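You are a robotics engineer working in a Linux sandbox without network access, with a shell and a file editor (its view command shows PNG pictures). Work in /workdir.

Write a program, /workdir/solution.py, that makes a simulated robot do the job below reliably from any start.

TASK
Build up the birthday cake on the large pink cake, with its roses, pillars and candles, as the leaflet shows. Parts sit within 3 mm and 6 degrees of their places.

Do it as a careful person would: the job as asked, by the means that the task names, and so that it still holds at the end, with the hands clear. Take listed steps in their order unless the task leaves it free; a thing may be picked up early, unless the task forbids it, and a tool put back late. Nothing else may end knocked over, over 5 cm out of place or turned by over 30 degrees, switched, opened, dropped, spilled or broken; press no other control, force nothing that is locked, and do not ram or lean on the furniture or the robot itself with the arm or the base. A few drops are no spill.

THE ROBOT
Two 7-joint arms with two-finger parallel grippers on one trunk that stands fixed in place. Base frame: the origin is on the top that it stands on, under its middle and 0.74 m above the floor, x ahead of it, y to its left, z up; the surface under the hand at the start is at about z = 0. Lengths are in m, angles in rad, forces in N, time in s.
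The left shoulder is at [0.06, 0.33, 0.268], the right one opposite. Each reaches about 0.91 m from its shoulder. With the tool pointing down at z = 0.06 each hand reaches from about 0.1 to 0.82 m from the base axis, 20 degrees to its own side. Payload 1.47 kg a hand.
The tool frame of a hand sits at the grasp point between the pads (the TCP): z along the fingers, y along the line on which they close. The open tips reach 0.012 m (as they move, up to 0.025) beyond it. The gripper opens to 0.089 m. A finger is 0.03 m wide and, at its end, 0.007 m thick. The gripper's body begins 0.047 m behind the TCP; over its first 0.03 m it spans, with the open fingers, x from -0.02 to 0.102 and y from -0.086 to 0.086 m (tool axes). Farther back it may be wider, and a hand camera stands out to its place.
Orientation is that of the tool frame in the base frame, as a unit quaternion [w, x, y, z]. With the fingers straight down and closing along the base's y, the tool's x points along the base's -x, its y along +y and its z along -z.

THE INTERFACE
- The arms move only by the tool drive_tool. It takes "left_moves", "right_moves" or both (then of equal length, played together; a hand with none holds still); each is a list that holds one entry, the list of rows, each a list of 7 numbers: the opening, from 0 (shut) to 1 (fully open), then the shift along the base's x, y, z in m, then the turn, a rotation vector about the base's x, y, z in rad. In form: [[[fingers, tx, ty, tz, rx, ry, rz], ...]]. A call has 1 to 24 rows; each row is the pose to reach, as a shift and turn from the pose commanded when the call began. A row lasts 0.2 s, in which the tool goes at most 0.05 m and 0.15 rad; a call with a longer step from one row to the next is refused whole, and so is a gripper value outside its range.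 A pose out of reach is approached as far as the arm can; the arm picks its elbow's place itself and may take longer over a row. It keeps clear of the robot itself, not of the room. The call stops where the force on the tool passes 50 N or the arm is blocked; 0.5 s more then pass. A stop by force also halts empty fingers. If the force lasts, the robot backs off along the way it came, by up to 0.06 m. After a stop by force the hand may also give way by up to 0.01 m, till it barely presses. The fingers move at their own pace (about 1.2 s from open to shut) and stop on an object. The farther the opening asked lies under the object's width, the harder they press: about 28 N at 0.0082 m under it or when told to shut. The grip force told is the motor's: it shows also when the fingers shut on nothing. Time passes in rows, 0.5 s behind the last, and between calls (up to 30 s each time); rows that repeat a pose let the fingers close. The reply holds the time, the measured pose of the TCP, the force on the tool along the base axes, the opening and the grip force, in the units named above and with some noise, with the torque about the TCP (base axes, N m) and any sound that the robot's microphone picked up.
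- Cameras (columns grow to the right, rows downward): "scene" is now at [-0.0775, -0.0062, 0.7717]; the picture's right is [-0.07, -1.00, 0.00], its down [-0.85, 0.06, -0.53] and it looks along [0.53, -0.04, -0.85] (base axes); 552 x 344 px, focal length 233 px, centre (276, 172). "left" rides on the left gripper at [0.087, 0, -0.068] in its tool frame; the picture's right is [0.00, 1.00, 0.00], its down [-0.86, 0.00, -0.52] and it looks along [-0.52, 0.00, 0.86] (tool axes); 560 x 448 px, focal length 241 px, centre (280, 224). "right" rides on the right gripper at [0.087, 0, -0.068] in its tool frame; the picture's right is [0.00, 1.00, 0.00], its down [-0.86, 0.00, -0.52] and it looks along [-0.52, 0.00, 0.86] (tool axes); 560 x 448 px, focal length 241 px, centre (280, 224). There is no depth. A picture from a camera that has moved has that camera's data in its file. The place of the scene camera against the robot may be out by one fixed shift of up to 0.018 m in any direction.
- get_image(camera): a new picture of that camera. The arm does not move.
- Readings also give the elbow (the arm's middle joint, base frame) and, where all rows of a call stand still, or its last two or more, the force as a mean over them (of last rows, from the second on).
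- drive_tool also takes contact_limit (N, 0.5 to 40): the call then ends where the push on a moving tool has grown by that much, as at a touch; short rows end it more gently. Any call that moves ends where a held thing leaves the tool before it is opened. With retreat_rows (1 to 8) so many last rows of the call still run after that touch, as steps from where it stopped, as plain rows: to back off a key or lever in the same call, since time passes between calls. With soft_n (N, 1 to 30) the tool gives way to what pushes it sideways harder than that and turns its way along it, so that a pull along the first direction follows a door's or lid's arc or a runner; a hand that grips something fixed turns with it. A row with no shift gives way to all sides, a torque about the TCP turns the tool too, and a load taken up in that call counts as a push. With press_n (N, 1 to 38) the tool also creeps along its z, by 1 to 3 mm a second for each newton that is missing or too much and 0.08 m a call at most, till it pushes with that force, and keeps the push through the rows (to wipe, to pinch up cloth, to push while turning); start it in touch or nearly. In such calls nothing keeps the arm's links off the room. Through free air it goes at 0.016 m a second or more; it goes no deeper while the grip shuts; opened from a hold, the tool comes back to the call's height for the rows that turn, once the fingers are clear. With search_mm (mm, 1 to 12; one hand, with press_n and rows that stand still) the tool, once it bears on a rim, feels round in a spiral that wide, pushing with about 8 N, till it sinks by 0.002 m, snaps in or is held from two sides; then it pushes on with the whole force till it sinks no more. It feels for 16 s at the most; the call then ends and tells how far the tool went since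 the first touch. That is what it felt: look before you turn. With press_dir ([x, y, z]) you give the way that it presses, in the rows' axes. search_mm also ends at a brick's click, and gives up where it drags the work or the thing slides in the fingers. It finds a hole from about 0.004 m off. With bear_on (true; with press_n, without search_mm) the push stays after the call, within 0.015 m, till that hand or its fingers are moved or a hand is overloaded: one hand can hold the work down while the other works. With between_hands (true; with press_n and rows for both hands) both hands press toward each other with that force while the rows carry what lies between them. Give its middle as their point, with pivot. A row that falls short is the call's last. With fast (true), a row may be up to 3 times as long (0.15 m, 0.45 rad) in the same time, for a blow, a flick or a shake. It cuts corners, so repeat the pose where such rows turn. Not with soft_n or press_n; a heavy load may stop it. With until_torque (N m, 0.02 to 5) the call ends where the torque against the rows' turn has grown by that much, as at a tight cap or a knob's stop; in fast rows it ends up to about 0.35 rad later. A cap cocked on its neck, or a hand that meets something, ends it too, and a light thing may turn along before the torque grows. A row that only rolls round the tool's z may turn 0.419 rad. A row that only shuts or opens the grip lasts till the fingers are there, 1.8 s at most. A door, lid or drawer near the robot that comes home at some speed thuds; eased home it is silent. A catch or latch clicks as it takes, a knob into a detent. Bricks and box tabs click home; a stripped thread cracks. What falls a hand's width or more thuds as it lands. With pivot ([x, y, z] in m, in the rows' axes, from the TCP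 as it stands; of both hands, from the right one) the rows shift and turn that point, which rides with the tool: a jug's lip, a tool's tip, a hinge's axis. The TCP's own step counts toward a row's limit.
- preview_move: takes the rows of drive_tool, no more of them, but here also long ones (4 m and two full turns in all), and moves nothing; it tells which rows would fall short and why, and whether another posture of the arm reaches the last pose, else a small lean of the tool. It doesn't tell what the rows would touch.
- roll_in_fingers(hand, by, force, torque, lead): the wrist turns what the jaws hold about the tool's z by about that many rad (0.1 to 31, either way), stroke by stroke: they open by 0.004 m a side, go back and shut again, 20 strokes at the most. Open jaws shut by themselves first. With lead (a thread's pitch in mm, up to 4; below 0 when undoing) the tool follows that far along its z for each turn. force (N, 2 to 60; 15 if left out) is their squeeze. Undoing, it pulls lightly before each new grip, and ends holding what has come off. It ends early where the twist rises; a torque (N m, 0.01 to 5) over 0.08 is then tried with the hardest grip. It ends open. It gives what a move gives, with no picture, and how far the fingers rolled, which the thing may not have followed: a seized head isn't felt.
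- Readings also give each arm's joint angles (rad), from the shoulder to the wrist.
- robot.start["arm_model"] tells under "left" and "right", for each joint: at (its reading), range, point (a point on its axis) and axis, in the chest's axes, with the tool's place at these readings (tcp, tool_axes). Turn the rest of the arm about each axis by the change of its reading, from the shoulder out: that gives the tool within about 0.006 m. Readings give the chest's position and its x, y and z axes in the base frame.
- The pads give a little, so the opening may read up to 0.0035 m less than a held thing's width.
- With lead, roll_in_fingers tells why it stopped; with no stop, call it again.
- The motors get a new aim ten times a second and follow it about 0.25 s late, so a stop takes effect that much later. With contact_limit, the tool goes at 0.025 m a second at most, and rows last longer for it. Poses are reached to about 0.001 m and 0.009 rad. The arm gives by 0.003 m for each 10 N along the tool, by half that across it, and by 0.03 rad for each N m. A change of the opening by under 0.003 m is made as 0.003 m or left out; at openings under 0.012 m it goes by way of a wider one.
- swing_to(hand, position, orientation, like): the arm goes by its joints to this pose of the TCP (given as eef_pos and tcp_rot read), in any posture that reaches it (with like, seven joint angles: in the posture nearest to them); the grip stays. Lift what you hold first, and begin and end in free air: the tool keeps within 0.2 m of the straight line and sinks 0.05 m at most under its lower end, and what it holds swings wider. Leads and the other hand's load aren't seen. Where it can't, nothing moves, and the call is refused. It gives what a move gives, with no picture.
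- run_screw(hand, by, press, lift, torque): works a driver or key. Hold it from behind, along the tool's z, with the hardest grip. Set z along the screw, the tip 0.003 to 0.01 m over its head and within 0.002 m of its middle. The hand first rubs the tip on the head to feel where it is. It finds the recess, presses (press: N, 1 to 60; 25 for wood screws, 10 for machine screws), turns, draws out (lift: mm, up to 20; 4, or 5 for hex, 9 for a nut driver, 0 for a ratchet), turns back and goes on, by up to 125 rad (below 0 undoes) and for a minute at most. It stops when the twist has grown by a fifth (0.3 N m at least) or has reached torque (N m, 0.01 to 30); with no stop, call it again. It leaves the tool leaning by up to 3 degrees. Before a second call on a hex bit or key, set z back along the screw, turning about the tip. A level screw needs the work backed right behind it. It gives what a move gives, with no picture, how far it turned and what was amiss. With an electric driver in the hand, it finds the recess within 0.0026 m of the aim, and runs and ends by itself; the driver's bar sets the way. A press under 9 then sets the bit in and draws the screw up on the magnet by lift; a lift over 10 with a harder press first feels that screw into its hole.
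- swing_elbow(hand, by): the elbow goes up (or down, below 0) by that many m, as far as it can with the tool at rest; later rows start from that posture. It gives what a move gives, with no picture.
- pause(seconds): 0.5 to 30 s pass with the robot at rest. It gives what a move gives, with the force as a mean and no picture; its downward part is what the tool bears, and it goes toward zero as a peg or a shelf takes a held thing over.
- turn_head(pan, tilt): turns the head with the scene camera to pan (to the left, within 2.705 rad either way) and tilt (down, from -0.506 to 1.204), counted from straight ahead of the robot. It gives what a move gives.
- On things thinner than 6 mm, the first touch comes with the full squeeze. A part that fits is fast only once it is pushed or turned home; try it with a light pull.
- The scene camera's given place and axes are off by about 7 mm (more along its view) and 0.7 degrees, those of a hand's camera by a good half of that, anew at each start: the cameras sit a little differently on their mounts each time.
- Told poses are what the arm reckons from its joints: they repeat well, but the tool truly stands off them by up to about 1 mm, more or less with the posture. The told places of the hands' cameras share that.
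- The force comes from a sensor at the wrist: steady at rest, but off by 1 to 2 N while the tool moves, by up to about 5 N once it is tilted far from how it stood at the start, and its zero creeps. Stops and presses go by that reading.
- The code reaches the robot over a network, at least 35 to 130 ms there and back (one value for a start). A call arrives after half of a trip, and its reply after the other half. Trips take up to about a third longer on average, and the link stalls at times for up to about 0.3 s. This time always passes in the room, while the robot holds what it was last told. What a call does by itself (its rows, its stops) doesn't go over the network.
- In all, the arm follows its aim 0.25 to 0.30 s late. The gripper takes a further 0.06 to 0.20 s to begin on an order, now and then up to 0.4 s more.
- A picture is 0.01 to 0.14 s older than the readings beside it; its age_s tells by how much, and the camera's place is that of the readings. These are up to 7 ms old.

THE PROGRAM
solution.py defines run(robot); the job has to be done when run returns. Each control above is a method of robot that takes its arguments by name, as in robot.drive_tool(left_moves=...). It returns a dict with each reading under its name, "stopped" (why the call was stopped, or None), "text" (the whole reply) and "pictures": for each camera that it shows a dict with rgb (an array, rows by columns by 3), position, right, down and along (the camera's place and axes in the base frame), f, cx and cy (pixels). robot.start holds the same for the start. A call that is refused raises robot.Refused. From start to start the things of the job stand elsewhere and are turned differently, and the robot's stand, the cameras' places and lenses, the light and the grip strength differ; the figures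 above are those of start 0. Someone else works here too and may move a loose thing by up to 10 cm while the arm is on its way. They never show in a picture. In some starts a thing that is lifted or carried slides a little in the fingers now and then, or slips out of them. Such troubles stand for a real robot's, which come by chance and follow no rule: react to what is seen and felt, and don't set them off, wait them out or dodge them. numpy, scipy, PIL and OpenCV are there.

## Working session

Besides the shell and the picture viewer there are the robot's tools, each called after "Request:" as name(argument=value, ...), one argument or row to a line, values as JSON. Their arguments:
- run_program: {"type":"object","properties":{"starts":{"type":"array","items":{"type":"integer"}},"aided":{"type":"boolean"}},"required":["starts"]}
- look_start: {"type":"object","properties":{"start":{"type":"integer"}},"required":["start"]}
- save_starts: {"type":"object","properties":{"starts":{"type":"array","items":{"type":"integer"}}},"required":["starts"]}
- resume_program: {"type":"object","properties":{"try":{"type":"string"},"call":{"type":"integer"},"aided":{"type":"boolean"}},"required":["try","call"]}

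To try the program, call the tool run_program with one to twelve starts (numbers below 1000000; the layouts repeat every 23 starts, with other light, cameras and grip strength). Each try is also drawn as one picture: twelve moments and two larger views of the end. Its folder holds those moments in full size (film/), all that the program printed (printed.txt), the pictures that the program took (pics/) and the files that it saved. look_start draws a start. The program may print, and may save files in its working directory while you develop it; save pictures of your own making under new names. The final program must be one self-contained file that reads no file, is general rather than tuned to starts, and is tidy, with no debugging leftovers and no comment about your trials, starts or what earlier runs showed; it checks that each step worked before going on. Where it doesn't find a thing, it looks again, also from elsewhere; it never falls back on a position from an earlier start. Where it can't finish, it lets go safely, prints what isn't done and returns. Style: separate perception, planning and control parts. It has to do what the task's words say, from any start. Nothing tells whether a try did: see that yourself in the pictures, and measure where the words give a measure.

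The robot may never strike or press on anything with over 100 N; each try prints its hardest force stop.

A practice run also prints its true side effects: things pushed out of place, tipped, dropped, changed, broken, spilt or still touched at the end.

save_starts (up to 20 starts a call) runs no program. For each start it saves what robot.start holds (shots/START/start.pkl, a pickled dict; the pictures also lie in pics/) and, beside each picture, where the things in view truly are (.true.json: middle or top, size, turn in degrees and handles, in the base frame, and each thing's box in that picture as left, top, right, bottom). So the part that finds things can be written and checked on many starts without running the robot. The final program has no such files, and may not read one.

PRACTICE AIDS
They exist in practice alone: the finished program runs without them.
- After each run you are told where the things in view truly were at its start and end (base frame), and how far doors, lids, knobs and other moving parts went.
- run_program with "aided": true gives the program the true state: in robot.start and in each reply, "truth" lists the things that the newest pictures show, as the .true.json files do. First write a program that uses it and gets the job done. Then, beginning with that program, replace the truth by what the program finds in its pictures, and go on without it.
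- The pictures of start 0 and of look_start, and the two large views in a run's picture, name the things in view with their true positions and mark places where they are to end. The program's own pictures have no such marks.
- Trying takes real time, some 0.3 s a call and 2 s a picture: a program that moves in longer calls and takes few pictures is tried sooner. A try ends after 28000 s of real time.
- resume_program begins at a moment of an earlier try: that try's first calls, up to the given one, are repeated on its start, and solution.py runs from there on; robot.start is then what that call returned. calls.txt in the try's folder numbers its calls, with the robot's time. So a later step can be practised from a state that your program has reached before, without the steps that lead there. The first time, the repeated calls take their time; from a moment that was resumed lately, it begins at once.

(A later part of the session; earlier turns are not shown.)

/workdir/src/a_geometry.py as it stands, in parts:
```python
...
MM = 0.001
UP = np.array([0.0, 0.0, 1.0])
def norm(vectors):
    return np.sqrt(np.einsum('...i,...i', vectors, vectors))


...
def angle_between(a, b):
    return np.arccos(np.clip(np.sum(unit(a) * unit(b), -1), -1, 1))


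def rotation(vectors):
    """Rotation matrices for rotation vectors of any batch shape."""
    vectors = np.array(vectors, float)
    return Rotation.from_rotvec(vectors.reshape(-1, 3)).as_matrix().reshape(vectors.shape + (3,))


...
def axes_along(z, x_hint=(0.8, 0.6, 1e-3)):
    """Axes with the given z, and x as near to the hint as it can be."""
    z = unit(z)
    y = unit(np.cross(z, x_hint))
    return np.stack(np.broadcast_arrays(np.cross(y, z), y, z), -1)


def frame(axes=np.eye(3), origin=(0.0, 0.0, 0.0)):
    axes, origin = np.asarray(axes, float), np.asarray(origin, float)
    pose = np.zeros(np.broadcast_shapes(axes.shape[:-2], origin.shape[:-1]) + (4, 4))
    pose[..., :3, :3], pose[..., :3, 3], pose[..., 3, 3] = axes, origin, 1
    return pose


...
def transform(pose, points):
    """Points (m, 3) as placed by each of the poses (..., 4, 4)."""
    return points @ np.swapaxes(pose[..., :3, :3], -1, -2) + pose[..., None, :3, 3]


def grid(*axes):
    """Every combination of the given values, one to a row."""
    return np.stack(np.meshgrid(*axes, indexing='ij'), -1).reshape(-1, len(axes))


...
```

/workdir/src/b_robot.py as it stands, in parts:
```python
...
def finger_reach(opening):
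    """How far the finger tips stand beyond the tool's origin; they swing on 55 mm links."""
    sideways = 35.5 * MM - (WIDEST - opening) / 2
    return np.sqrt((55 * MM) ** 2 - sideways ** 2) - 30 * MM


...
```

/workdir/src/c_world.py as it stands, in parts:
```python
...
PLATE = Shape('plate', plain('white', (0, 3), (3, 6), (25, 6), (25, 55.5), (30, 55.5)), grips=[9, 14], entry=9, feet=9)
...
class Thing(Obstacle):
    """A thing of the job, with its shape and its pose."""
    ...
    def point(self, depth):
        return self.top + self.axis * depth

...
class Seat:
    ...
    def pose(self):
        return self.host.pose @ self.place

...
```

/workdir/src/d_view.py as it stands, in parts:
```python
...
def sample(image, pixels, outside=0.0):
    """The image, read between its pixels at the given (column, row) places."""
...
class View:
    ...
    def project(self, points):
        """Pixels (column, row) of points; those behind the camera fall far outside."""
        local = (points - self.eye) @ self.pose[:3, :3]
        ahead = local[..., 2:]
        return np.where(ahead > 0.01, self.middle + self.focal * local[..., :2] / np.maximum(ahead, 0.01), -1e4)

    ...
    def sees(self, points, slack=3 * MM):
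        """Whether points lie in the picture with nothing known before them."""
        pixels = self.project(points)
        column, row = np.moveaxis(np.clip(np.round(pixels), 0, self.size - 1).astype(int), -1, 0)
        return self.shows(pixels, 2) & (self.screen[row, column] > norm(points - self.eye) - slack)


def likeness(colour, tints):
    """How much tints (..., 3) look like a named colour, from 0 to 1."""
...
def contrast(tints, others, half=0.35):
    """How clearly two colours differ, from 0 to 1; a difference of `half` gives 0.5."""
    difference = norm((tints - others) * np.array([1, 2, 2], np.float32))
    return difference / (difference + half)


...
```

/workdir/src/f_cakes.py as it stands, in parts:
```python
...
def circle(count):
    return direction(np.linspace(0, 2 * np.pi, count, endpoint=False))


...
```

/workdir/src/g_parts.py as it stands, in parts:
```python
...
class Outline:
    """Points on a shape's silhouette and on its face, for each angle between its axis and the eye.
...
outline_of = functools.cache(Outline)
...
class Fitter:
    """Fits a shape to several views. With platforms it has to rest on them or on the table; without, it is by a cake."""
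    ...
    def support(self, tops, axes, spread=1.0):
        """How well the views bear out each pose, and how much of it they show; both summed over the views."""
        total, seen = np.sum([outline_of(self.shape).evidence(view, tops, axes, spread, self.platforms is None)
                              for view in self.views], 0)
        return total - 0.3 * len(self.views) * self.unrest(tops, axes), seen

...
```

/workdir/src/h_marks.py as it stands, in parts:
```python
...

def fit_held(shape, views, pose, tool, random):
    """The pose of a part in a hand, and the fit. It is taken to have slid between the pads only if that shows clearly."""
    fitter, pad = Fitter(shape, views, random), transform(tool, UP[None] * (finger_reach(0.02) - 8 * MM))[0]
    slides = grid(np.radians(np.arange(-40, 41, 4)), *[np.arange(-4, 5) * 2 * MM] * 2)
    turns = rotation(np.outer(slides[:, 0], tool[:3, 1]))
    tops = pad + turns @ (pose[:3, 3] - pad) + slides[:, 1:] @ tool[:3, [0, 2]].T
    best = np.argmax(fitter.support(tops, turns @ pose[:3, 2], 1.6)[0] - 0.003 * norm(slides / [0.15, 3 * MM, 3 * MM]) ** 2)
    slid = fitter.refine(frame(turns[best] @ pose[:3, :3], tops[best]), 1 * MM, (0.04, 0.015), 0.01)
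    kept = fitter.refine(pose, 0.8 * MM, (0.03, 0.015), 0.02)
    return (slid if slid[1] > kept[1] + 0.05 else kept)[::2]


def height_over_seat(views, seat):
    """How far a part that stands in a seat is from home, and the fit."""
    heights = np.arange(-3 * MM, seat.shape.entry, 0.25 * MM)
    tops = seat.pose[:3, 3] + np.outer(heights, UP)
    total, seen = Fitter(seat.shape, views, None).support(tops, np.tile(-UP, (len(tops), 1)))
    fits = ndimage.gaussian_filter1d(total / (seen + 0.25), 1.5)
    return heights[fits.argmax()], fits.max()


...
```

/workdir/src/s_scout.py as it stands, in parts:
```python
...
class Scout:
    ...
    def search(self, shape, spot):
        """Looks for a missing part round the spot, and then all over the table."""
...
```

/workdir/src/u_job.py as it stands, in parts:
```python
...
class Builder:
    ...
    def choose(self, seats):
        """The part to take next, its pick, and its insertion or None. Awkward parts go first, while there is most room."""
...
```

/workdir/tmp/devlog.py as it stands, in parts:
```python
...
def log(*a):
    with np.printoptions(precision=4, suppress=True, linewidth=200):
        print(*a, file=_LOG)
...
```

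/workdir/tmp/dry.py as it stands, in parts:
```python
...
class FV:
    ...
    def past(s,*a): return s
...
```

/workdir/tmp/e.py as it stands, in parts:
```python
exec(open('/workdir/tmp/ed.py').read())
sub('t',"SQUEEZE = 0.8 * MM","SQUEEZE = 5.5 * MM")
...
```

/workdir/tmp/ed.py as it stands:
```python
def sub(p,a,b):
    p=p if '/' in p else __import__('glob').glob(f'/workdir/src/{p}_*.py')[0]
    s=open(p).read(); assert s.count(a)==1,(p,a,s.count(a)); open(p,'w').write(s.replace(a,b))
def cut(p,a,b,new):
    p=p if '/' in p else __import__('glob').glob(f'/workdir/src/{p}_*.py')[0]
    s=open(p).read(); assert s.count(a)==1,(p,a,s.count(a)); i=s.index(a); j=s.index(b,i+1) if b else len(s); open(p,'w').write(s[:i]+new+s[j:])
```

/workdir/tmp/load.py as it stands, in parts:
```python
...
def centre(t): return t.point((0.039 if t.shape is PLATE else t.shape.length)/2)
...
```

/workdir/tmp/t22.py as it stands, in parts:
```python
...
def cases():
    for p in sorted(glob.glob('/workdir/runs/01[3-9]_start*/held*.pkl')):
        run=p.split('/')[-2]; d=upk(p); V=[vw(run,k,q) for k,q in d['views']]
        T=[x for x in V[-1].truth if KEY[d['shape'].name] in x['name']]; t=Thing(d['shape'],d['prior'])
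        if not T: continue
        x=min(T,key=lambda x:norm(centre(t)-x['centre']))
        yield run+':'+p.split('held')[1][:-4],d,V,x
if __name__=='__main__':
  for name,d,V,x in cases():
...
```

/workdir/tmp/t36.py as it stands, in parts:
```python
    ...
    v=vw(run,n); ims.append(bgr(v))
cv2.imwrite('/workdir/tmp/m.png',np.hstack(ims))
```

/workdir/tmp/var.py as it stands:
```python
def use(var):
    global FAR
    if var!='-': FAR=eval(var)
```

```bash
cd /workdir; cat > tmp/t24.py <<'E'
exec(open('/workdir/tmp/t22.py').read().replace("if __name__=='__main__':","if 0:"))
import os
def fit3(shape,views,pose,tool,random,ks,ss,margin):
    fitter=Fitter(shape,views,random)
    pad=tool[:3,3]+tool[:3,2]*(finger_reach(0.02)-8*MM); pad=pose[:3,3]+pose[:3,2]*np.clip((pad-pose[:3,3])@pose[:3,2],0,shape.length)
    R=tool[:3,:3]; side=np.cross(R[:,1],pose[:3,2])
    def un(v):
        turns=rotation(v[:,3:4]*R[:,1]+v[:,4:5]*side)
        return pad+turns@(pose[:3,3]-pad)+v[:,:3]@R.T,turns@pose[:3,2]
    tight=np.array([.8*MM,.5*MM,.8*MM,.02,.012]); loose=np.array([3*MM,.5*MM,3*MM,.15,.012])
    def sc(v,sig,k,spread=1.0): return fitter.support(*un(v),spread)[0]-k*norm(v/sig)**2
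    sl=grid(np.arange(-4,5)*2*MM,[0],np.arange(-4,5)*2*MM,np.radians(np.arange(-40,41,4)),[0])
    b=sl[sc(sl,loose,ss,1.6).argmax()]
    kept=search(lambda v:sc(v,tight,ks),np.zeros(5),tight,random,8)
    slid=search(lambda v:sc(v,loose,ss),b,tight*[1.3,1,1.3,2,1],random,10)
    g=slid[1]-kept[1]; v=(slid if g>margin else kept)[0]
    t,a=un(v[None]); tot,seen=fitter.support(t,a)
    return frame(axes_along(a[0],pose[:3,0]),t[0]),tot[0]/(seen[0]+.35),g
C=[]
for name,d,V,x in cases():
    t=Thing(d['shape'],d['prior'])
    if t.shape is not PLATE and x['tilt']<=2 and norm((centre(t)-x['centre']))<2.5*MM or name.endswith(':847'):
        if name.endswith(':847'): x=dict(centre=centre(t))
        C.append((name,d,[v.past([s for i in d['items'] for s in i.solids]) for v in V],x,t))
print(len(C))
for A in eval(sys.argv[1]):
  print(A)
  for grp in ('rose','pillar','holder','candle'):
    e0=[];e1=[];g0=[];f=[];bad=[];pr=[]; rng=np.random.default_rng(1)
    for name,d,V,x,t in [c for c in C if grp in c[4].name][::(2 if grp=='rose' else 1)]:
        sh=t.shape; tool=V[0].tool; tip=lambda p:p[:3,3]+p[:3,2]*sh.length
        ref=np.array(x['centre'])-UP*sh.length/2; pr.append(norm((tip(t.pose)-ref)[:2])*1000)
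        p,fit,g=fit3(sh,V,t.pose,tool,rng,*A); e0.append([norm((tip(p)-ref)[:2])*1000,np.degrees(angle_between(p[:3,2],-UP))]); g0.append(g); f.append(fit)
        for k in range(2):
            pad=t.point(.01); R=rotation(tool[:3,1]*rng.choice([-1,1])*rng.uniform(.1,.4)); dx=tool[:3,[0,2]]@rng.normal(0,2*MM,2)
            q=frame(R@t.pose[:3,:3],pad+R@(t.top-pad)+dx)
            p,fit,g=fit3(sh,V,q,tool,rng,*A); e1.append([norm((tip(p)-ref)[:2])*1000,np.degrees(angle_between(p[:3,2],-UP))])
    P=lambda a,q=(50,90,100):np.round(np.percentile(a,q,axis=0).T,2 if np.max(a)<.9 else 1).tolist()
    print(' ',grp,len(e0),'prior',P(pr),'true',P(e0),'gain',P(g0),'fit',P(f,(0,10,50)),'slid',P(e1))
E
OMP_NUM_THREADS=1 python3 tmp/t24.py "[(.01,.003,.05),(.03,.005,.06)]"
```

```text
120
(0.01, 0.003, 0.05)
  rose 42 prior [0.6, 1.4, 1.8] true [[0.7, 2.2, 12.4], [0.8, 3.2, 17.5]] gain [0.03, 0.08, 0.25] fit [0.32, 0.37, 0.5] slid [[0.9, 3.1, 17.6], [1.6, 9.9, 39.4]]
  pillar 26 prior [1.0, 1.6, 1.8] true [[0.7, 1.3, 1.6], [0.8, 1.3, 1.6]] gain [0.03, 0.07, 0.15] fit [0.33, 0.42, 0.5] slid [[0.8, 1.6, 10.4], [0.9, 1.7, 8.6]]
  holder 7 prior [0.65, 0.85, 0.88] true [[0.8, 2.7, 4.4], [1.0, 5.0, 7.0]] gain [0.04, 0.13, 0.19] fit [0.32, 0.36, 0.44] slid [[2.0, 3.5, 7.7], [4.8, 7.6, 22.2]]
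  candle 4 prior [0.8, 1.3, 1.3] true [[1.3, 1.8, 2.0], [3.4, 3.7, 3.9]] gain [0.08, 0.09, 0.09] fit [0.16, 0.17, 0.2] slid [[1.1, 2.4, 3.2], [2.0, 6.7, 7.9]]
(0.03, 0.005, 0.06)
  rose 42 prior [0.6, 1.4, 1.8] true [[0.7, 2.1, 12.2], [0.6, 3.1, 17.1]] gain [0.05, 0.12, 0.34] fit [0.31, 0.36, 0.5] slid [[0.9, 3.3, 17.4], [1.4, 10.4, 38.8]]
  pillar 26 prior [1.0, 1.6, 1.8] true [[0.7, 1.3, 2.3], [0.7, 1.4, 4.8]] gain [0.06, 0.18, 0.31] fit [0.33, 0.42, 0.5] slid [[0.8, 1.6, 2.3], [0.8, 1.6, 4.7]]
  holder 7 prior [0.65, 0.85, 0.88] true [[1.5, 3.5, 4.3], [2.0, 5.1, 6.7]] gain [0.08, 0.17, 0.25] fit [0.31, 0.35, 0.42] slid [[2.0, 3.5, 4.2], [4.7, 7.0, 7.8]]
  candle 4 prior [0.8, 1.3, 1.3] true [[1.9, 2.5, 2.6], [2.7, 3.7, 3.8]] gain [0.15, 0.16, 0.17] fit [0.16, 0.16, 0.19] slid [[1.5, 2.7, 3.3], [3.3, 5.1, 8.0]]
```

```bash
cd /workdir; cat > tmp/t38.py <<'E'
src=open('/workdir/tmp/t24.py').read(); exec(src[:src.index('for A in eval')])
def show(v,sh,pose,c,half,out=300):
    ol=outline_of(sh); tw=v.eye-pose[:3,3]; i=int(round(angle_between(tw,pose[:3,2])/ol.STEP)); A=axes_along(pose[:3,2],tw).T
    pts=pose[:3,3]+ol.points[i]@A; ow=ol.normals[i]@A*norm(tw)/v.focal
    inner=sample(v.tints,v.project(np.vstack([pts[:48]-ow,pts[48:]]))); outer=sample(v.tints,v.project(pts[:48]+ow))
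    own=np.choose(ol.colours[i],[likeness('pale' if k=='white' else k,inner) for k in ol.palette])
    ev=np.r_[contrast(inner[:48],outer,.15)*(.8+1.2*own[:48])-.7,own[48:]-.6]; seen=v.sees(pts)
    o=np.round(v.project(c)).astype(int)-half; k=out/(2*half)
    im=cv2.warpAffine(bgr(v),np.array([[k,0,-o[0]*k+(k-1)/2],[0,k,-o[1]*k+(k-1)/2]],float),(out,out),flags=cv2.INTER_CUBIC)
    for p,e,s in zip(v.project(pts),ev,seen):
        col=(255,255,255) if not s else (0,255,0) if e>.4 else (0,255,255) if e>0 else (0,0,255)
        cv2.circle(im,tuple(np.round(((p-o+.5)*k-.5)*16).astype(int)),28 if s else 12,col,-1,cv2.LINE_AA,4)
    cv2.putText(im,f'{(ev*seen*ol.weights[i]).sum():.2f}',(4,18),0,.6,(255,255,0),2); return im
R=[]
for name,d,V,x,t in C:
    if any(g in t.name for g in sys.argv[1].split(',')) and len(V)==2:
        p,fit,g=fit3(t.shape,V,t.pose,V[0].tool,np.random.default_rng(0),.01,.003,.05); R.append((g,name,V,t,p))
R.sort(key=lambda r:-r[0]); rows=[]
for g,name,V,t,p in R[:4]:
    print(name,g); c=t.point(t.shape.length/2)
    rows.append(np.hstack([show(v,t.shape,q,c,int(t.shape.length*.7*v.focal/norm(v.eye-c))) for v in V for q in (t.pose,p)]))
cv2.imwrite('/workdir/tmp/m.png',np.vstack(rows))
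E
OMP_NUM_THREADS=1 python3 tmp/t38.py holder,candle,rose
```

```text
120
014_start4:432 0.20151494577436002
017_start3:544 0.19904363754316212
017_start3:1102 0.14762521624085256
014_start1:120 0.1188679534963546
```

View /workdir/tmp/m.png

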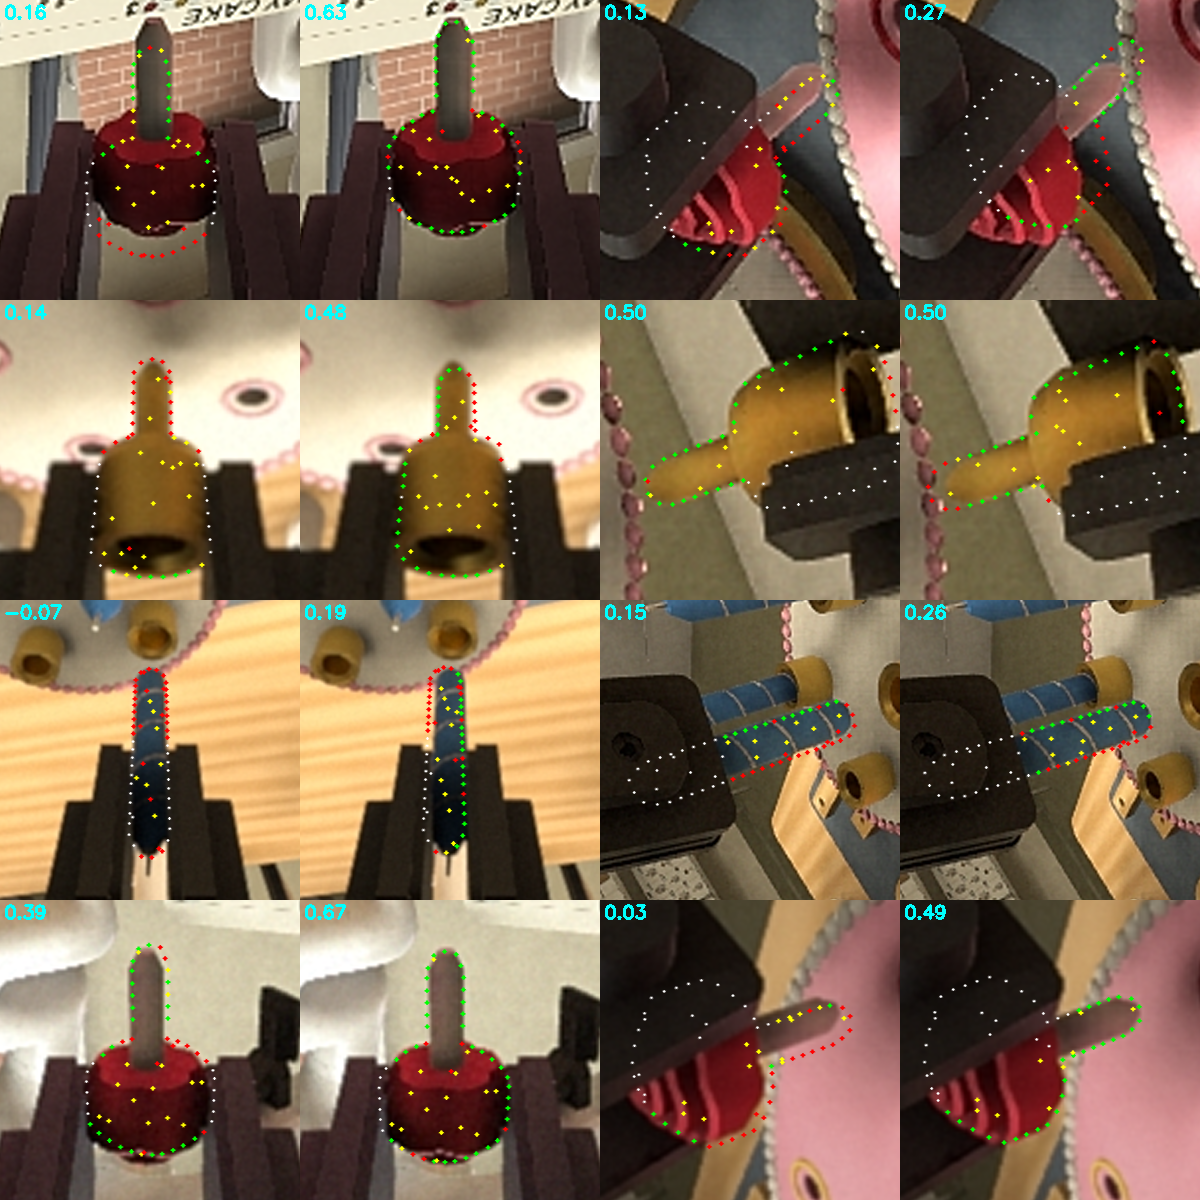

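```bash
cd /workdir; cat > tmp/t39.py <<'E'
src=open('/workdir/tmp/t24.py').read(); exec(src[:src.index('for A in eval')])
PAR={}
def evidence(self, view, tops, axes, spread, by_cake=False):
        toward = view.eye - tops
        sides = np.round(angle_between(toward, axes) / self.STEP).astype(int)
        turned = np.swapaxes(axes_along(axes, toward), 1, 2)
        points = tops[:, None] + self.points[sides] @ turned
        outward = self.normals[sides] @ turned * (PAR['d']*spread * norm(toward) / view.focal)[:, None, None]
        edge, face = np.split(points, [self.EDGE_POINTS], 1)
        px=view.project(np.hstack([edge - outward, face, edge + outward]))
        inner, outer = np.split(sample(view.tints, px), [points.shape[1]], 1)
        if not hasattr(view,'f32'): view.f32=cv2.GaussianBlur(view.rgb.astype(np.float32),(0,0),.6)
        a,b,m=(sample(view.f32,q) for q in (px[:,:48],px[:,-48:],view.project(edge)))
        t=np.clip(np.sum((m-a)*(b-a),-1)/(norm(b-a)**2+1),0,1)
        palette = [('pale' if by_cake else 'ivory') if colour == 'white' else colour for colour in self.palette]
        own = np.choose(self.colours[sides], [likeness(colour, inner) for colour in palette])
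        half, anyhow, bar = PAR['h'],PAR['a'],PAR['b']
        edges = contrast(inner[:, :self.EDGE_POINTS], outer, half) * (anyhow + (2 - anyhow) * own[:, :self.EDGE_POINTS])*(1-PAR['k']*(2*t-1)**2) - bar
        seen = view.sees(points) * self.weights[sides]
        return (np.hstack([edges, own[:, self.EDGE_POINTS:] - 0.6]) * seen).sum(1), seen.sum(1)
Outline.evidence=evidence
for Q in eval(sys.argv[2]):
    PAR.update(zip('dhabk',Q)); print('==',Q); exec(src[src.index('for A in eval'):])
E
(OMP_NUM_THREADS=1 python3 tmp/t39.py "[(.01,.003,.05)]" "[(2.2,.2,.8,.7,.7),(2.8,.2,.8,.7,.8)]" > tmp/o1 &  OMP_NUM_THREADS=1 python3 tmp/t39.py "[(.01,.003,.05)]" "[(2.2,.2,.8,.95,.5),(1.7,.2,1.2,.8,.7)]" > tmp/o2; wait); cat tmp/o1 tmp/o2
```

```text
120
== (2.2, 0.2, 0.8, 0.7, 0.7)
(0.01, 0.003, 0.05)
  rose 42 prior [0.6, 1.4, 1.8] true [[0.5, 1.6, 15.9], [0.9, 2.6, 35.0]] gain [0.03, 0.07, 0.12] fit [0.22, 0.28, 0.38] slid [[0.7, 9.9, 20.3], [2.0, 20.4, 47.2]]
  pillar 26 prior [1.0, 1.6, 1.8] true [[0.7, 1.4, 3.1], [1.0, 1.7, 2.7]] gain [0.03, 0.09, 0.15] fit [0.19, 0.27, 0.33] slid [[1.0, 3.0, 20.2], [1.2, 5.4, 16.7]]
  holder 7 prior [0.65, 0.85, 0.88] true [[1.1, 1.9, 2.0], [1.7, 6.3, 7.3]] gain [0.03, 0.08, 0.1] fit [0.38, 0.41, 0.46] slid [[1.4, 2.6, 2.7], [2.7, 5.6, 9.7]]
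  candle 4 prior [0.8, 1.3, 1.3] true [[0.4, 1.8, 2.3], [0.4, 0.8, 0.9]] gain [0.04, 0.11, 0.13] fit [0.18, 0.19, 0.24] slid [[1.4, 2.2, 2.2], [1.5, 3.1, 3.7]]
== (2.8, 0.2, 0.8, 0.7, 0.8)
(0.01, 0.003, 0.05)
  rose 42 prior [0.6, 1.4, 1.8] true [[0.5, 1.5, 18.2], [0.8, 2.2, 40.5]] gain [0.03, 0.07, 0.17] fit [0.19, 0.25, 0.35] slid [[0.7, 11.1, 19.8], [2.0, 21.7, 46.0]]
  pillar 26 prior [1.0, 1.6, 1.8] true [[0.8, 1.4, 6.2], [0.9, 1.9, 4.4]] gain [0.01, 0.07, 0.14] fit [0.15, 0.23, 0.3] slid [[1.1, 9.6, 36.1], [1.6, 10.5, 27.2]]
  holder 7 prior [0.65, 0.85, 0.88] true [[1.0, 1.8, 1.8], [3.0, 6.4, 7.3]] gain [0.05, 0.1, 0.14] fit [0.4, 0.44, 0.47] slid [[1.4, 2.1, 2.3], [3.5, 5.6, 6.7]]
  candle 4 prior [0.8, 1.3, 1.3] true [[0.3, 0.7, 0.7], [0.6, 4.4, 6.0]] gain [0.01, 0.13, 0.18] fit [0.26, 0.26, 0.26] slid [[0.8, 1.6, 2.2], [1.0, 4.2, 5.3]]
120
== (2.2, 0.2, 0.8, 0.95, 0.5)
(0.01, 0.003, 0.05)
  rose 42 prior [0.6, 1.4, 1.8] true [[0.6, 1.7, 2.5], [0.7, 2.7, 7.4]] gain [0.03, 0.08, 0.21] fit [0.13, 0.17, 0.3] slid [[0.6, 9.8, 20.2], [1.7, 19.5, 47.2]]
  pillar 26 prior [1.0, 1.6, 1.8] true [[0.8, 1.3, 3.1], [0.8, 1.5, 2.7]] gain [0.03, 0.07, 0.16] fit [0.12, 0.19, 0.23] slid [[1.0, 1.8, 6.8], [1.2, 1.9, 6.8]]
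  holder 7 prior [0.65, 0.85, 0.88] true [[0.8, 1.9, 2.0], [1.4, 4.4, 5.9]] gain [0.03, 0.05, 0.05] fit [0.3, 0.31, 0.36] slid [[0.8, 2.7, 2.8], [3.8, 5.9, 6.0]]
  candle 4 prior [0.8, 1.3, 1.3] true [[0.7, 1.8, 2.2], [0.5, 4.1, 5.7]] gain [0.04, 0.11, 0.13] fit [0.13, 0.13, 0.13] slid [[1.0, 2.0, 2.2], [2.0, 5.2, 5.7]]
== (1.7, 0.2, 1.2, 0.8, 0.7)
(0.01, 0.003, 0.05)
  rose 42 prior [0.6, 1.4, 1.8] true [[0.6, 1.8, 16.1], [1.0, 3.0, 35.0]] gain [0.03, 0.09, 0.13] fit [0.2, 0.24, 0.35] slid [[0.7, 12.8, 20.8], [1.9, 22.3, 46.3]]
  pillar 26 prior [1.0, 1.6, 1.8] true [[0.9, 1.6, 2.2], [1.1, 1.7, 4.3]] gain [0.02, 0.11, 0.17] fit [0.13, 0.22, 0.28] slid [[1.0, 2.3, 18.1], [1.3, 4.0, 7.2]]
  holder 7 prior [0.65, 0.85, 0.88] true [[2.0, 2.3, 2.4], [4.8, 6.8, 7.6]] gain [0.08, 0.13, 0.17] fit [0.34, 0.37, 0.4] slid [[1.3, 3.0, 4.3], [3.0, 6.2, 7.5]]
  candle 4 prior [0.8, 1.3, 1.3] true [[1.2, 2.7, 3.1], [0.7, 1.1, 1.2]] gain [0.04, 0.09, 0.11] fit [0.19, 0.19, 0.19] slid [[1.4, 2.5, 3.0], [1.3, 2.9, 3.3]]
```

```bash
cd /workdir; cat > tmp/t40.py <<'E'
import re,glob,sys,numpy as np
for f in sorted(glob.glob('/workdir/runs/01[47]_start*/log.txt')):
    L=open(f).read().split('\n'); kind=None; out=[]
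    F=lambda l:np.array(eval(re.search(r'F=(\[.*?\])',l).group(1))); Z=lambda l:eval(re.search(r' p=(\[.*?\])',l).group(1))[2]
    for i,l in enumerate(L):
        if l.startswith('* plan'): kind=l.split()[2][:3]
        if 'contact_limit=3.0 ' in l and 'n=3 ' in L[i-1]+'n=3 ' and 'drive_tool' in L[i-1] and re.search(r'd=\[.* -[4-9]\.|d=\[.* -1[01]\.',l):
            b=F(L[i-1]); d=F(l)-b; s=f'{kind}:{d[2]:.1f}/{np.hypot(*d[:2]):.1f}'
            if 'STOPPED' in l: s+=f'S{(Z(L[i-1])-Z(l))*1000:.0f}'
            else:
                j=i+1; P=[]
                while 'contact_limit' in L[j]: P.append(F(L[j])[2]-b[2]); j+=1
                if P: s+=f'>{P[0]:.1f},{P[-1]:.1f}'
            out.append(s)
    print(f.split('/')[-2],*out)
E
python3 tmp/t40.py
```

```text
014_start0 red:-0.1/0.2>-0.0,-0.0 red:0.1/0.4>-0.0,-0.0 red:0.1/0.1>0.1,0.1 yel:-0.2/0.2>0.3,0.4 yel:-0.0/0.1>0.1,0.1 yel:-0.0/0.1>-0.0,-0.0 pil:0.4/0.3>1.2,1.2 pil:0.2/1.3>1.2,1.2 pil:-0.2/0.1>-0.1,1.7
014_start1 red:0.5/0.5S6 red:0.2/0.4>-0.1,-0.1 red:0.1/0.2>0.2,0.2 red:0.1/0.3S7 red:0.0/0.6S7 red:0.2/0.3>0.1,0.1 yel:0.2/0.1>0.2,0.2 yel:0.0/0.5>0.3,0.0 yel:-0.4/0.3S7 yel:0.4/0.4>0.2,0.2 pil:-0.0/1.4>1.0,1.0 pil:-0.1/0.5>1.2,1.2
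014_start19 yel:-0.3/0.3>0.3,0.3 red:0.3/0.1>0.2,0.2 red:0.5/0.1>0.2,0.3 yel:0.2/0.1>0.3,0.3 red:0.1/0.5>0.1,0.1 yel:-0.2/0.2>0.6,0.2 pil:0.9/2.4>2.4,2.4 pil:-0.3/0.9>1.4,1.4 pil:-0.4/0.1>1.2,1.2 pil:0.4/1.0S9 pil:1.0/2.2>1.1,1.1
014_start3 red:0.2/0.2>0.0,0.0 red:-0.2/0.3>-0.2,-0.2 red:0.0/0.2>0.1,0.1 yel:-0.2/0.6S7 yel:0.1/0.1>-0.2,-0.2 yel:0.5/0.1>0.3,0.3 yel:-0.1/0.1>-0.1,0.0 pil:-0.2/0.1>-0.1,-0.1 pil:0.2/0.2>0.1,1.7 pil:-0.3/2.7>0.8,0.8 pil:0.3/0.3>1.8,4.4 pla:0.1/0.1>0.8,0.8
014_start4 yel:-0.2/0.3>-0.3,-0.3 red:0.3/0.9S6 red:0.5/0.8S6 red:-0.5/1.2S9 red:0.2/1.3S11 red:-0.2/0.1>-0.1,-0.1 red:0.1/0.0>-0.2,-0.2 yel:-0.1/0.1>0.2,0.2 red:-0.3/0.2>-0.2,0.0 yel:0.7/0.8S6 yel:2.8/0.7S5 yel:0.0/0.3S4 yel:0.3/0.3S4 yel:0.3/1.1S4 yel:-0.1/0.6S8 yel:-0.0/1.0S6 yel:-0.2/0.1>0.0,0.0 pil:0.2/0.3>0.2,0.2 pil:0.4/0.6>1.4,1.4 pil:0.2/0.4>0.9,3.2 pil:-0.7/0.5>-0.1,-0.1 pla:0.2/0.2>0.2,0.8
014_start5 red:-0.0/0.1>0.1,0.1 red:0.3/0.1>0.1,0.1 red:0.1/0.1>-0.0,-0.0 yel:0.3/0.1>0.2,0.2 yel:0.2/0.0>0.3,0.1
014_start6 red:0.2/0.1>-0.2,-0.2 yel:0.4/0.2>0.3,0.3 red:-0.3/0.7>-0.5,-0.5 yel:0.3/0.1>0.1,0.1 yel:0.2/0.1>-0.2,-0.2 red:0.3/0.1>0.2,0.2 pil:-0.1/0.6>1.5,1.5 pil:-0.1/0.3>-0.1,1.4 pil:0.4/0.3>0.7,1.7 pil:-0.4/0.3>-0.4,-0.4 pla:0.3/0.3>0.2,0.2
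014_start7 red:0.4/0.2>0.4,0.4 red:0.2/0.5>0.2,0.2 red:0.3/0.3>-0.0,-0.0 yel:0.0/0.1>-0.0,-0.0 yel:-0.2/0.1>0.0,0.0 yel:0.2/0.3>0.3,0.3 pil:0.1/0.2>0.1,0.1 pil:0.0/0.2>1.3,1.4 pil:-0.1/0.2>-0.2,-0.2
017_start3 hol:0.6/0.3S4 hol:1.7/0.1S8 hol:1.0/0.5S5 hol:0.8/0.3S5 hol:0.1/0.1>0.2,0.1 hol:0.0/0.2>0.2,0.2 hol:-0.2/0.8>0.0,0.0 hol:0.0/0.1>-0.1,-0.1 hol:0.2/0.3>0.8,2.1 hol:-0.4/0.8>0.1,0.1 can:2.2/0.6>4.6,6.0 can:-0.4/0.2>1.0,1.0 can:-0.0/0.1>1.6,2.7 can:0.1/0.1>0.5,0.5
```

```bash
cd /workdir; python3 - <<'E'
s=open('tmp/t39.py').read()
a=s.index("        if not hasattr"); b=s.index("        palette =")
s=s[:a]+"        deep=sample(view.tints,view.project(np.hstack([edge-outward*PAR['k'],face])))\n"+s[b:]
s=s.replace("likeness(colour, inner) for","likeness(colour, deep) for").replace("*(1-PAR['k']*(2*t-1)**2)","")
open('tmp/t39.py','w').write(s)
E
(OMP_NUM_THREADS=1 python3 tmp/t39.py "[(.01,.003,.06)]" "[(1,.15,.8,.7,2.2),(1,.35,.9,.6,2.2)]" > tmp/o1 &  OMP_NUM_THREADS=1 python3 tmp/t39.py "[(.01,.003,.06)]" "[(1,.25,.8,.7,3),(.8,.2,.8,.7,2.5)]" > tmp/o2; wait); cat tmp/o1 tmp/o2 | cut -c1-200
```

```text
120
== (1, 0.15, 0.8, 0.7, 2.2)
(0.01, 0.003, 0.06)
  rose 42 prior [0.6, 1.4, 1.8] true [[0.7, 1.7, 2.5], [0.6, 3.8, 7.4]] gain [0.03, 0.07, 0.35] fit [0.34, 0.4, 0.56] slid [[0.9, 2.5, 12.8], [1.5, 5.7, 22.1]]
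  pillar 26 prior [1.0, 1.6, 1.8] true [[0.7, 1.4, 3.3], [0.7, 1.2, 4.6]] gain [0.03, 0.07, 0.12] fit [0.33, 0.42, 0.5] slid [[0.7, 1.5, 8.0], [0.8, 1.5, 8.5]]
  holder 7 prior [0.65, 0.85, 0.88] true [[0.6, 2.2, 3.2], [1.3, 3.5, 3.8]] gain [0.06, 0.1, 0.12] fit [0.49, 0.5, 0.56] slid [[0.6, 2.3, 3.3], [3.0, 5.4, 6.0]]
  candle 4 prior [0.8, 1.3, 1.3] true [[0.8, 2.0, 2.5], [0.5, 0.7, 0.8]] gain [0.04, 0.08, 0.1] fit [0.28, 0.29, 0.32] slid [[1.0, 1.2, 1.2], [2.8, 5.0, 5.1]]
== (1, 0.35, 0.9, 0.6, 2.2)
(0.01, 0.003, 0.06)
  rose 42 prior [0.6, 1.4, 1.8] true [[0.7, 1.2, 2.6], [0.6, 2.5, 7.1]] gain [0.02, 0.06, 0.32] fit [0.26, 0.31, 0.47] slid [[0.8, 2.1, 13.0], [1.4, 4.3, 22.1]]
  pillar 26 prior [1.0, 1.6, 1.8] true [[0.7, 1.3, 6.5], [0.8, 1.2, 5.7]] gain [0.03, 0.06, 0.13] fit [0.22, 0.27, 0.36] slid [[0.8, 1.7, 8.3], [0.9, 1.7, 7.1]]
  holder 7 prior [0.65, 0.85, 0.88] true [[0.8, 2.3, 3.2], [2.5, 4.6, 5.8]] gain [0.05, 0.08, 0.1] fit [0.41, 0.42, 0.45] slid [[0.6, 2.9, 3.4], [3.6, 5.5, 5.8]]
  candle 4 prior [0.8, 1.3, 1.3] true [[0.9, 1.9, 2.3], [0.7, 3.8, 5.1]] gain [0.04, 0.09, 0.1] fit [0.23, 0.23, 0.25] slid [[0.6, 1.4, 2.2], [2.4, 4.1, 5.1]]
120
== (1, 0.25, 0.8, 0.7, 3)
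(0.01, 0.003, 0.06)
  rose 42 prior [0.6, 1.4, 1.8] true [[0.6, 1.7, 7.6], [0.6, 3.7, 16.0]] gain [0.02, 0.06, 0.36] fit [0.27, 0.34, 0.48] slid [[0.8, 2.0, 13.1], [1.4, 5.2, 22.2]]
  pillar 26 prior [1.0, 1.6, 1.8] true [[0.7, 1.5, 6.6], [0.8, 1.3, 5.7]] gain [0.03, 0.07, 0.15] fit [0.24, 0.3, 0.38] slid [[0.7, 1.5, 8.6], [0.8, 1.4, 8.3]]
  holder 7 prior [0.65, 0.85, 0.88] true [[0.7, 1.5, 1.6], [2.1, 4.9, 6.0]] gain [0.05, 0.11, 0.14] fit [0.44, 0.47, 0.5] slid [[0.8, 2.5, 3.0], [3.5, 5.4, 6.0]]
  candle 4 prior [0.8, 1.3, 1.3] true [[0.5, 0.8, 0.9], [0.7, 4.7, 6.3]] gain [0.05, 0.14, 0.17] fit [0.26, 0.27, 0.28] slid [[0.6, 0.9, 0.9], [1.9, 5.7, 6.2]]
== (0.8, 0.2, 0.8, 0.7, 2.5)
(0.01, 0.003, 0.06)
  rose 42 prior [0.6, 1.4, 1.8] true [[0.6, 1.5, 11.5], [0.6, 2.8, 17.0]] gain [0.03, 0.07, 0.32] fit [0.26, 0.33, 0.48] slid [[0.7, 2.2, 12.9], [1.2, 4.4, 20.9]]
  pillar 26 prior [1.0, 1.6, 1.8] true [[0.7, 1.3, 6.8], [0.7, 1.3, 5.9]] gain [0.03, 0.06, 0.14] fit [0.24, 0.31, 0.39] slid [[0.7, 1.7, 8.1], [0.8, 1.6, 7.0]]
  holder 7 prior [0.65, 0.85, 0.88] true [[0.8, 2.6, 3.3], [1.3, 4.0, 4.2]] gain [0.04, 0.1, 0.11] fit [0.39, 0.41, 0.46] slid [[0.6, 3.0, 3.5], [3.6, 5.9, 6.3]]
  candle 4 prior [0.8, 1.3, 1.3] true [[0.9, 1.9, 2.3], [0.6, 4.5, 6.2]] gain [0.06, 0.1, 0.1] fit [0.21, 0.22, 0.24] slid [[1.2, 1.8, 2.3], [2.8, 4.4, 4.4]]
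```

```bash
cd /workdir; cat tmp/insp.py tmp/t28.py | cut -c1-260; echo; cat tmp/t29.py | cut -c1-260; cat tmp/all.sh
```

```text
exec(open('/workdir/tmp/load.py').read())
import re
def inspections(pat='01[3-9]'):
    for f in sorted(glob.glob(f'/workdir/runs/{pat}_start*/log.txt')):
        run=f.split('/')[-2]; st=None; cur=None; seen=[]
        for l in open(f):
            if l.startswith('== STATE'): st=int(l.split()[2]); cur=None
            m=re.match(r'\* inspect (.*?) at \[(.*?)\]',l)
            if m: cur=[m.group(1),np.array(m.group(2).split(),float),[]]
            m=re.match(r'   #(\d+) get_image',l)
            if m and cur:
                cur[2].append(int(m.group(1)))
                if len(cur[2])==2:
                    if sum(norm(c-cur[1])<.004 for c in seen)<2:
                        seen.append(cur[1]); items=upk(f'/workdir/runs/{run}/state{st}.pkl')['items']
                        T=[t for t in items if isinstance(t,Thing) and t.name==cur[0]]
                        if T:
                            t=min(T,key=lambda t:norm(centre(t)-cur[1]))
                            if norm(centre(t)-cur[1])<.003:
                                w=World(); w.floor=0; w.items[:]=[i for i in items if i is not t]; V=[vw(run,n) for n in cur[2]]
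                                yield f'{run[1:3]}.{run[9:]}:{cur[2][0]}',t,w,V,V[0].truth+V[1].truth
                    cur=None
# variants of the evidence, on close inspections
exec(open('/workdir/tmp/insp.py').read())
exec(open('/workdir/tmp/var.py').read())
C=[c for c in inspections() if c[1].shape is not PLATE]; rng=np.random.default_rng(0)
import random; random.seed(0); C=[c for c in C if c[1].shape is PILLAR or abs(c[1].axis[2])<.9 or random.random()<.0]
def cells(c,half,h,step): 
    s=[np.arange(-half,half,step)]*2; return (c*[1,1,0]+grid(*s,h)).reshape(len(s[0]),len(s[0]),len(h),3)
for var in sys.argv[1:]:
    use(var); F={}; bad=[]; N=[]; E=[]
    for name,t,w,V,T in C:
        x,e,dt=match(t,T); sh=t.shape
        if norm(e)>.02: continue
        r=find_parts(sh,V,cells(t.middle,.02+sh.radius,t.middle[2]+np.arange(-5,6)*4*MM,4*MM),w,0,rng,[t.middle])
        if not r: bad.append(f'{name}:none'); continue
        x,e,dt=match(r[0][1],T); F.setdefault(sh.name,[]).append(r[0][0]); E.append(norm(e)*1000)
        if norm(e)>.002 or abs(dt)>8: bad.append(f'{name}{sh.name[0]}:{norm(e)*1000:.0f}/{dt:.0f}/{r[0][0]:.2f}')
        if sh is PILLAR:
            c=t.middle+direction(rng.uniform(0,7))*.075; w.add(t)
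            r=find_parts(sh,V,cells(c,.02+sh.radius,t.middle[2]+np.arange(-5,6)*4*MM,4*MM),w,0,rng,[c]); w.items.remove(t); N.append(r[0][0] if r else 0)
    print(var,len(E),{k:np.round(np.percentile(f,[0,10,50]),2).tolist() for k,f in F.items()},'err',np.round(np.percentile(E,[50,90]),2),'false',np.round(np.sort(N)[-4:],2),*bad,flush=True)

# variants of the evidence, on the surveys
exec(open('/workdir/tmp/load.py').read())
exec(open('/workdir/tmp/var.py').read())
use(sys.argv[1]); rng=np.random.default_rng(0)
for s in map(int,sys.argv[2:]):
    d=laid(s); w=d['world']; w.items.insert(0,w.items.pop(1)); sides=[np.arange(-e,e,5*MM) for e in SEARCHED_HALF]; h=np.arange(1,14)*5*MM
    cells=transform(frame(d['mat'][:3,:3],d['board'][:3,3]*[1,1,0]),grid(*sides,h)).reshape(*map(len,sides),len(h),3); out=[]
    for sh,n in PARTS.items():
        r=find_parts(sh,d['hand'],cells,w,n,rng)
        for f,t in r[:n]:
            w.add(t); x,e,dt=match(t,d['truth'])
            if (norm(e)>.004 or abs(dt)>15) and sh not in (CANDLE,HOLDER): out.append(f'BAD {sh.name[:3]} {norm(e)*1000:.0f}/{dt:.0f}/{f:.2f}')
        if sh in(PILLAR,PLATE): out.append(f'{sh.name[:3]} {r[n-1][0]:.2f}>{r[n][0] if len(r)>n else 0:.2f}')
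    print(s,*out,flush=True)
cd /workdir; export OMP_NUM_THREADS=1 OPENBLAS_NUM_THREADS=1; (python3 $1 0 1 2 3 4 6 > tmp/o1.txt 2>&1 & python3 $1 7 9 11 13 18 19 > tmp/o2.txt 2>&1; wait); cat tmp/o1.txt tmp/o2.txt
```

```bash
cd /workdir; cat > tmp/var.py <<'E'
def use(v): pass
E
cp src/g_parts.py tmp/g_old.py
(OMP_NUM_THREADS=1 timeout 500 python3 tmp/t28.py old > tmp/o1 2>&1 &) ; sleep 3
python3 - <<'E'
exec(open('/workdir/tmp/ed.py').read())
cut('g',"        outward = self.normals[sides] @ turned","        palette = [('pale'","""        pixel = (spread * norm(toward) / view.focal)[:, None, None]
        edge, face = np.split(points, [self.EDGE_POINTS], 1)
        outward, depth = self.normals[sides] @ turned, np.clip(1.5 * MM, pixel, 2.2 * pixel)
        places = np.hstack([edge - outward * pixel, edge + outward * pixel, edge - outward * depth, face])
        inner, outer, body = np.split(sample(view.tints, view.project(places)), [self.EDGE_POINTS, 2 * self.EDGE_POINTS], 1)
""")
sub('g',"[likeness(colour, inner) for","[likeness(colour, body) for")
sub('g',"contrast(inner[:, :self.EDGE_POINTS], outer, half)","contrast(inner, outer, half)")
cut('h',"def fit_held(","def height_over_seat",'''def fit_held(shape, views, pose, tool, random, trust):
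    """The pose of a part in a hand, and the fit. It is taken to have slid only if that fits better by `trust`."""
    fitter, across = Fitter(shape, views, random), tool[:3, 1]
    pad = transform(tool, UP[None] * (finger_reach(0.02) - 8 * MM))[0]
    pad = pose[:3, 3] + pose[:3, 2] * np.clip((pad - pose[:3, 3]) @ pose[:3, 2], 0, shape.length)
    tight, loose = np.array([[0.8 * MM, 0.5 * MM, 0.8 * MM, 0.02, 0.012], [5.5 * MM, 0.7 * MM, 5.5 * MM, 0.27, 0.02]])

    def unpack(values):
        turns = rotation(values[:, 3:] @ [across, np.cross(across, pose[:3, 2])])
        return pad + turns @ (pose[:3, 3] - pad) + values[:, :3] @ tool[:3, :3].T, turns @ pose[:3, 2]

    def score(values, scale, spread=1.0):
        return fitter.support(*unpack(values), spread)[0] - 0.01 * norm(values / scale) ** 2

    shifts = np.arange(-5, 6) * 2 * MM
    slides = grid(shifts, [0], shifts, np.radians(np.arange(-40, 41, 4)), [0])
    kept = search(functools.partial(score, scale=tight), np.zeros(5), tight, random, 8)
    slid = search(functools.partial(score, scale=loose), slides[score(slides, loose, 1.6).argmax()], 1.4 * tight, random, 10)
    tops, axes = unpack((slid if slid[1] > kept[1] + trust else kept)[0][None])
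    total, seen = fitter.support(tops, axes)
    return frame(axes_along(axes[0], pose[:3, 0]), tops[0]), total[0] / (seen[0] + 0.25 * len(views) ** 0.5)


''')
E
OMP_NUM_THREADS=1 timeout 500 python3 tmp/t28.py new; sleep 5; cat tmp/o1
```

```text
new 76 {'red rose': [0.61, 0.66, 0.69], 'yellow rose': [0.57, 0.6, 0.65], 'pillar': [0.21, 0.26, 0.45], 'holder': [0.65, 0.65, 0.65], 'candle': [0.54, 0.54, 0.54]} err [0.68 1.23] false [0.05 0.08 0.12 0.17] 13.19:94y:3/-16/0.62 14.1:495p:2/0/0.28 14.19:79y:2/-16/0.62
old 76 {'red rose': [0.59, 0.64, 0.68], 'yellow rose': [0.55, 0.57, 0.63], 'pillar': [0.16, 0.25, 0.44], 'holder': [0.49, 0.49, 0.49], 'candle': [0.53, 0.53, 0.53]} err [0.73 1.08] false [0.04 0.05 0.06 0.11] 13.19:94y:3/-16/0.57 14.19:79y:2/-16/0.59
```

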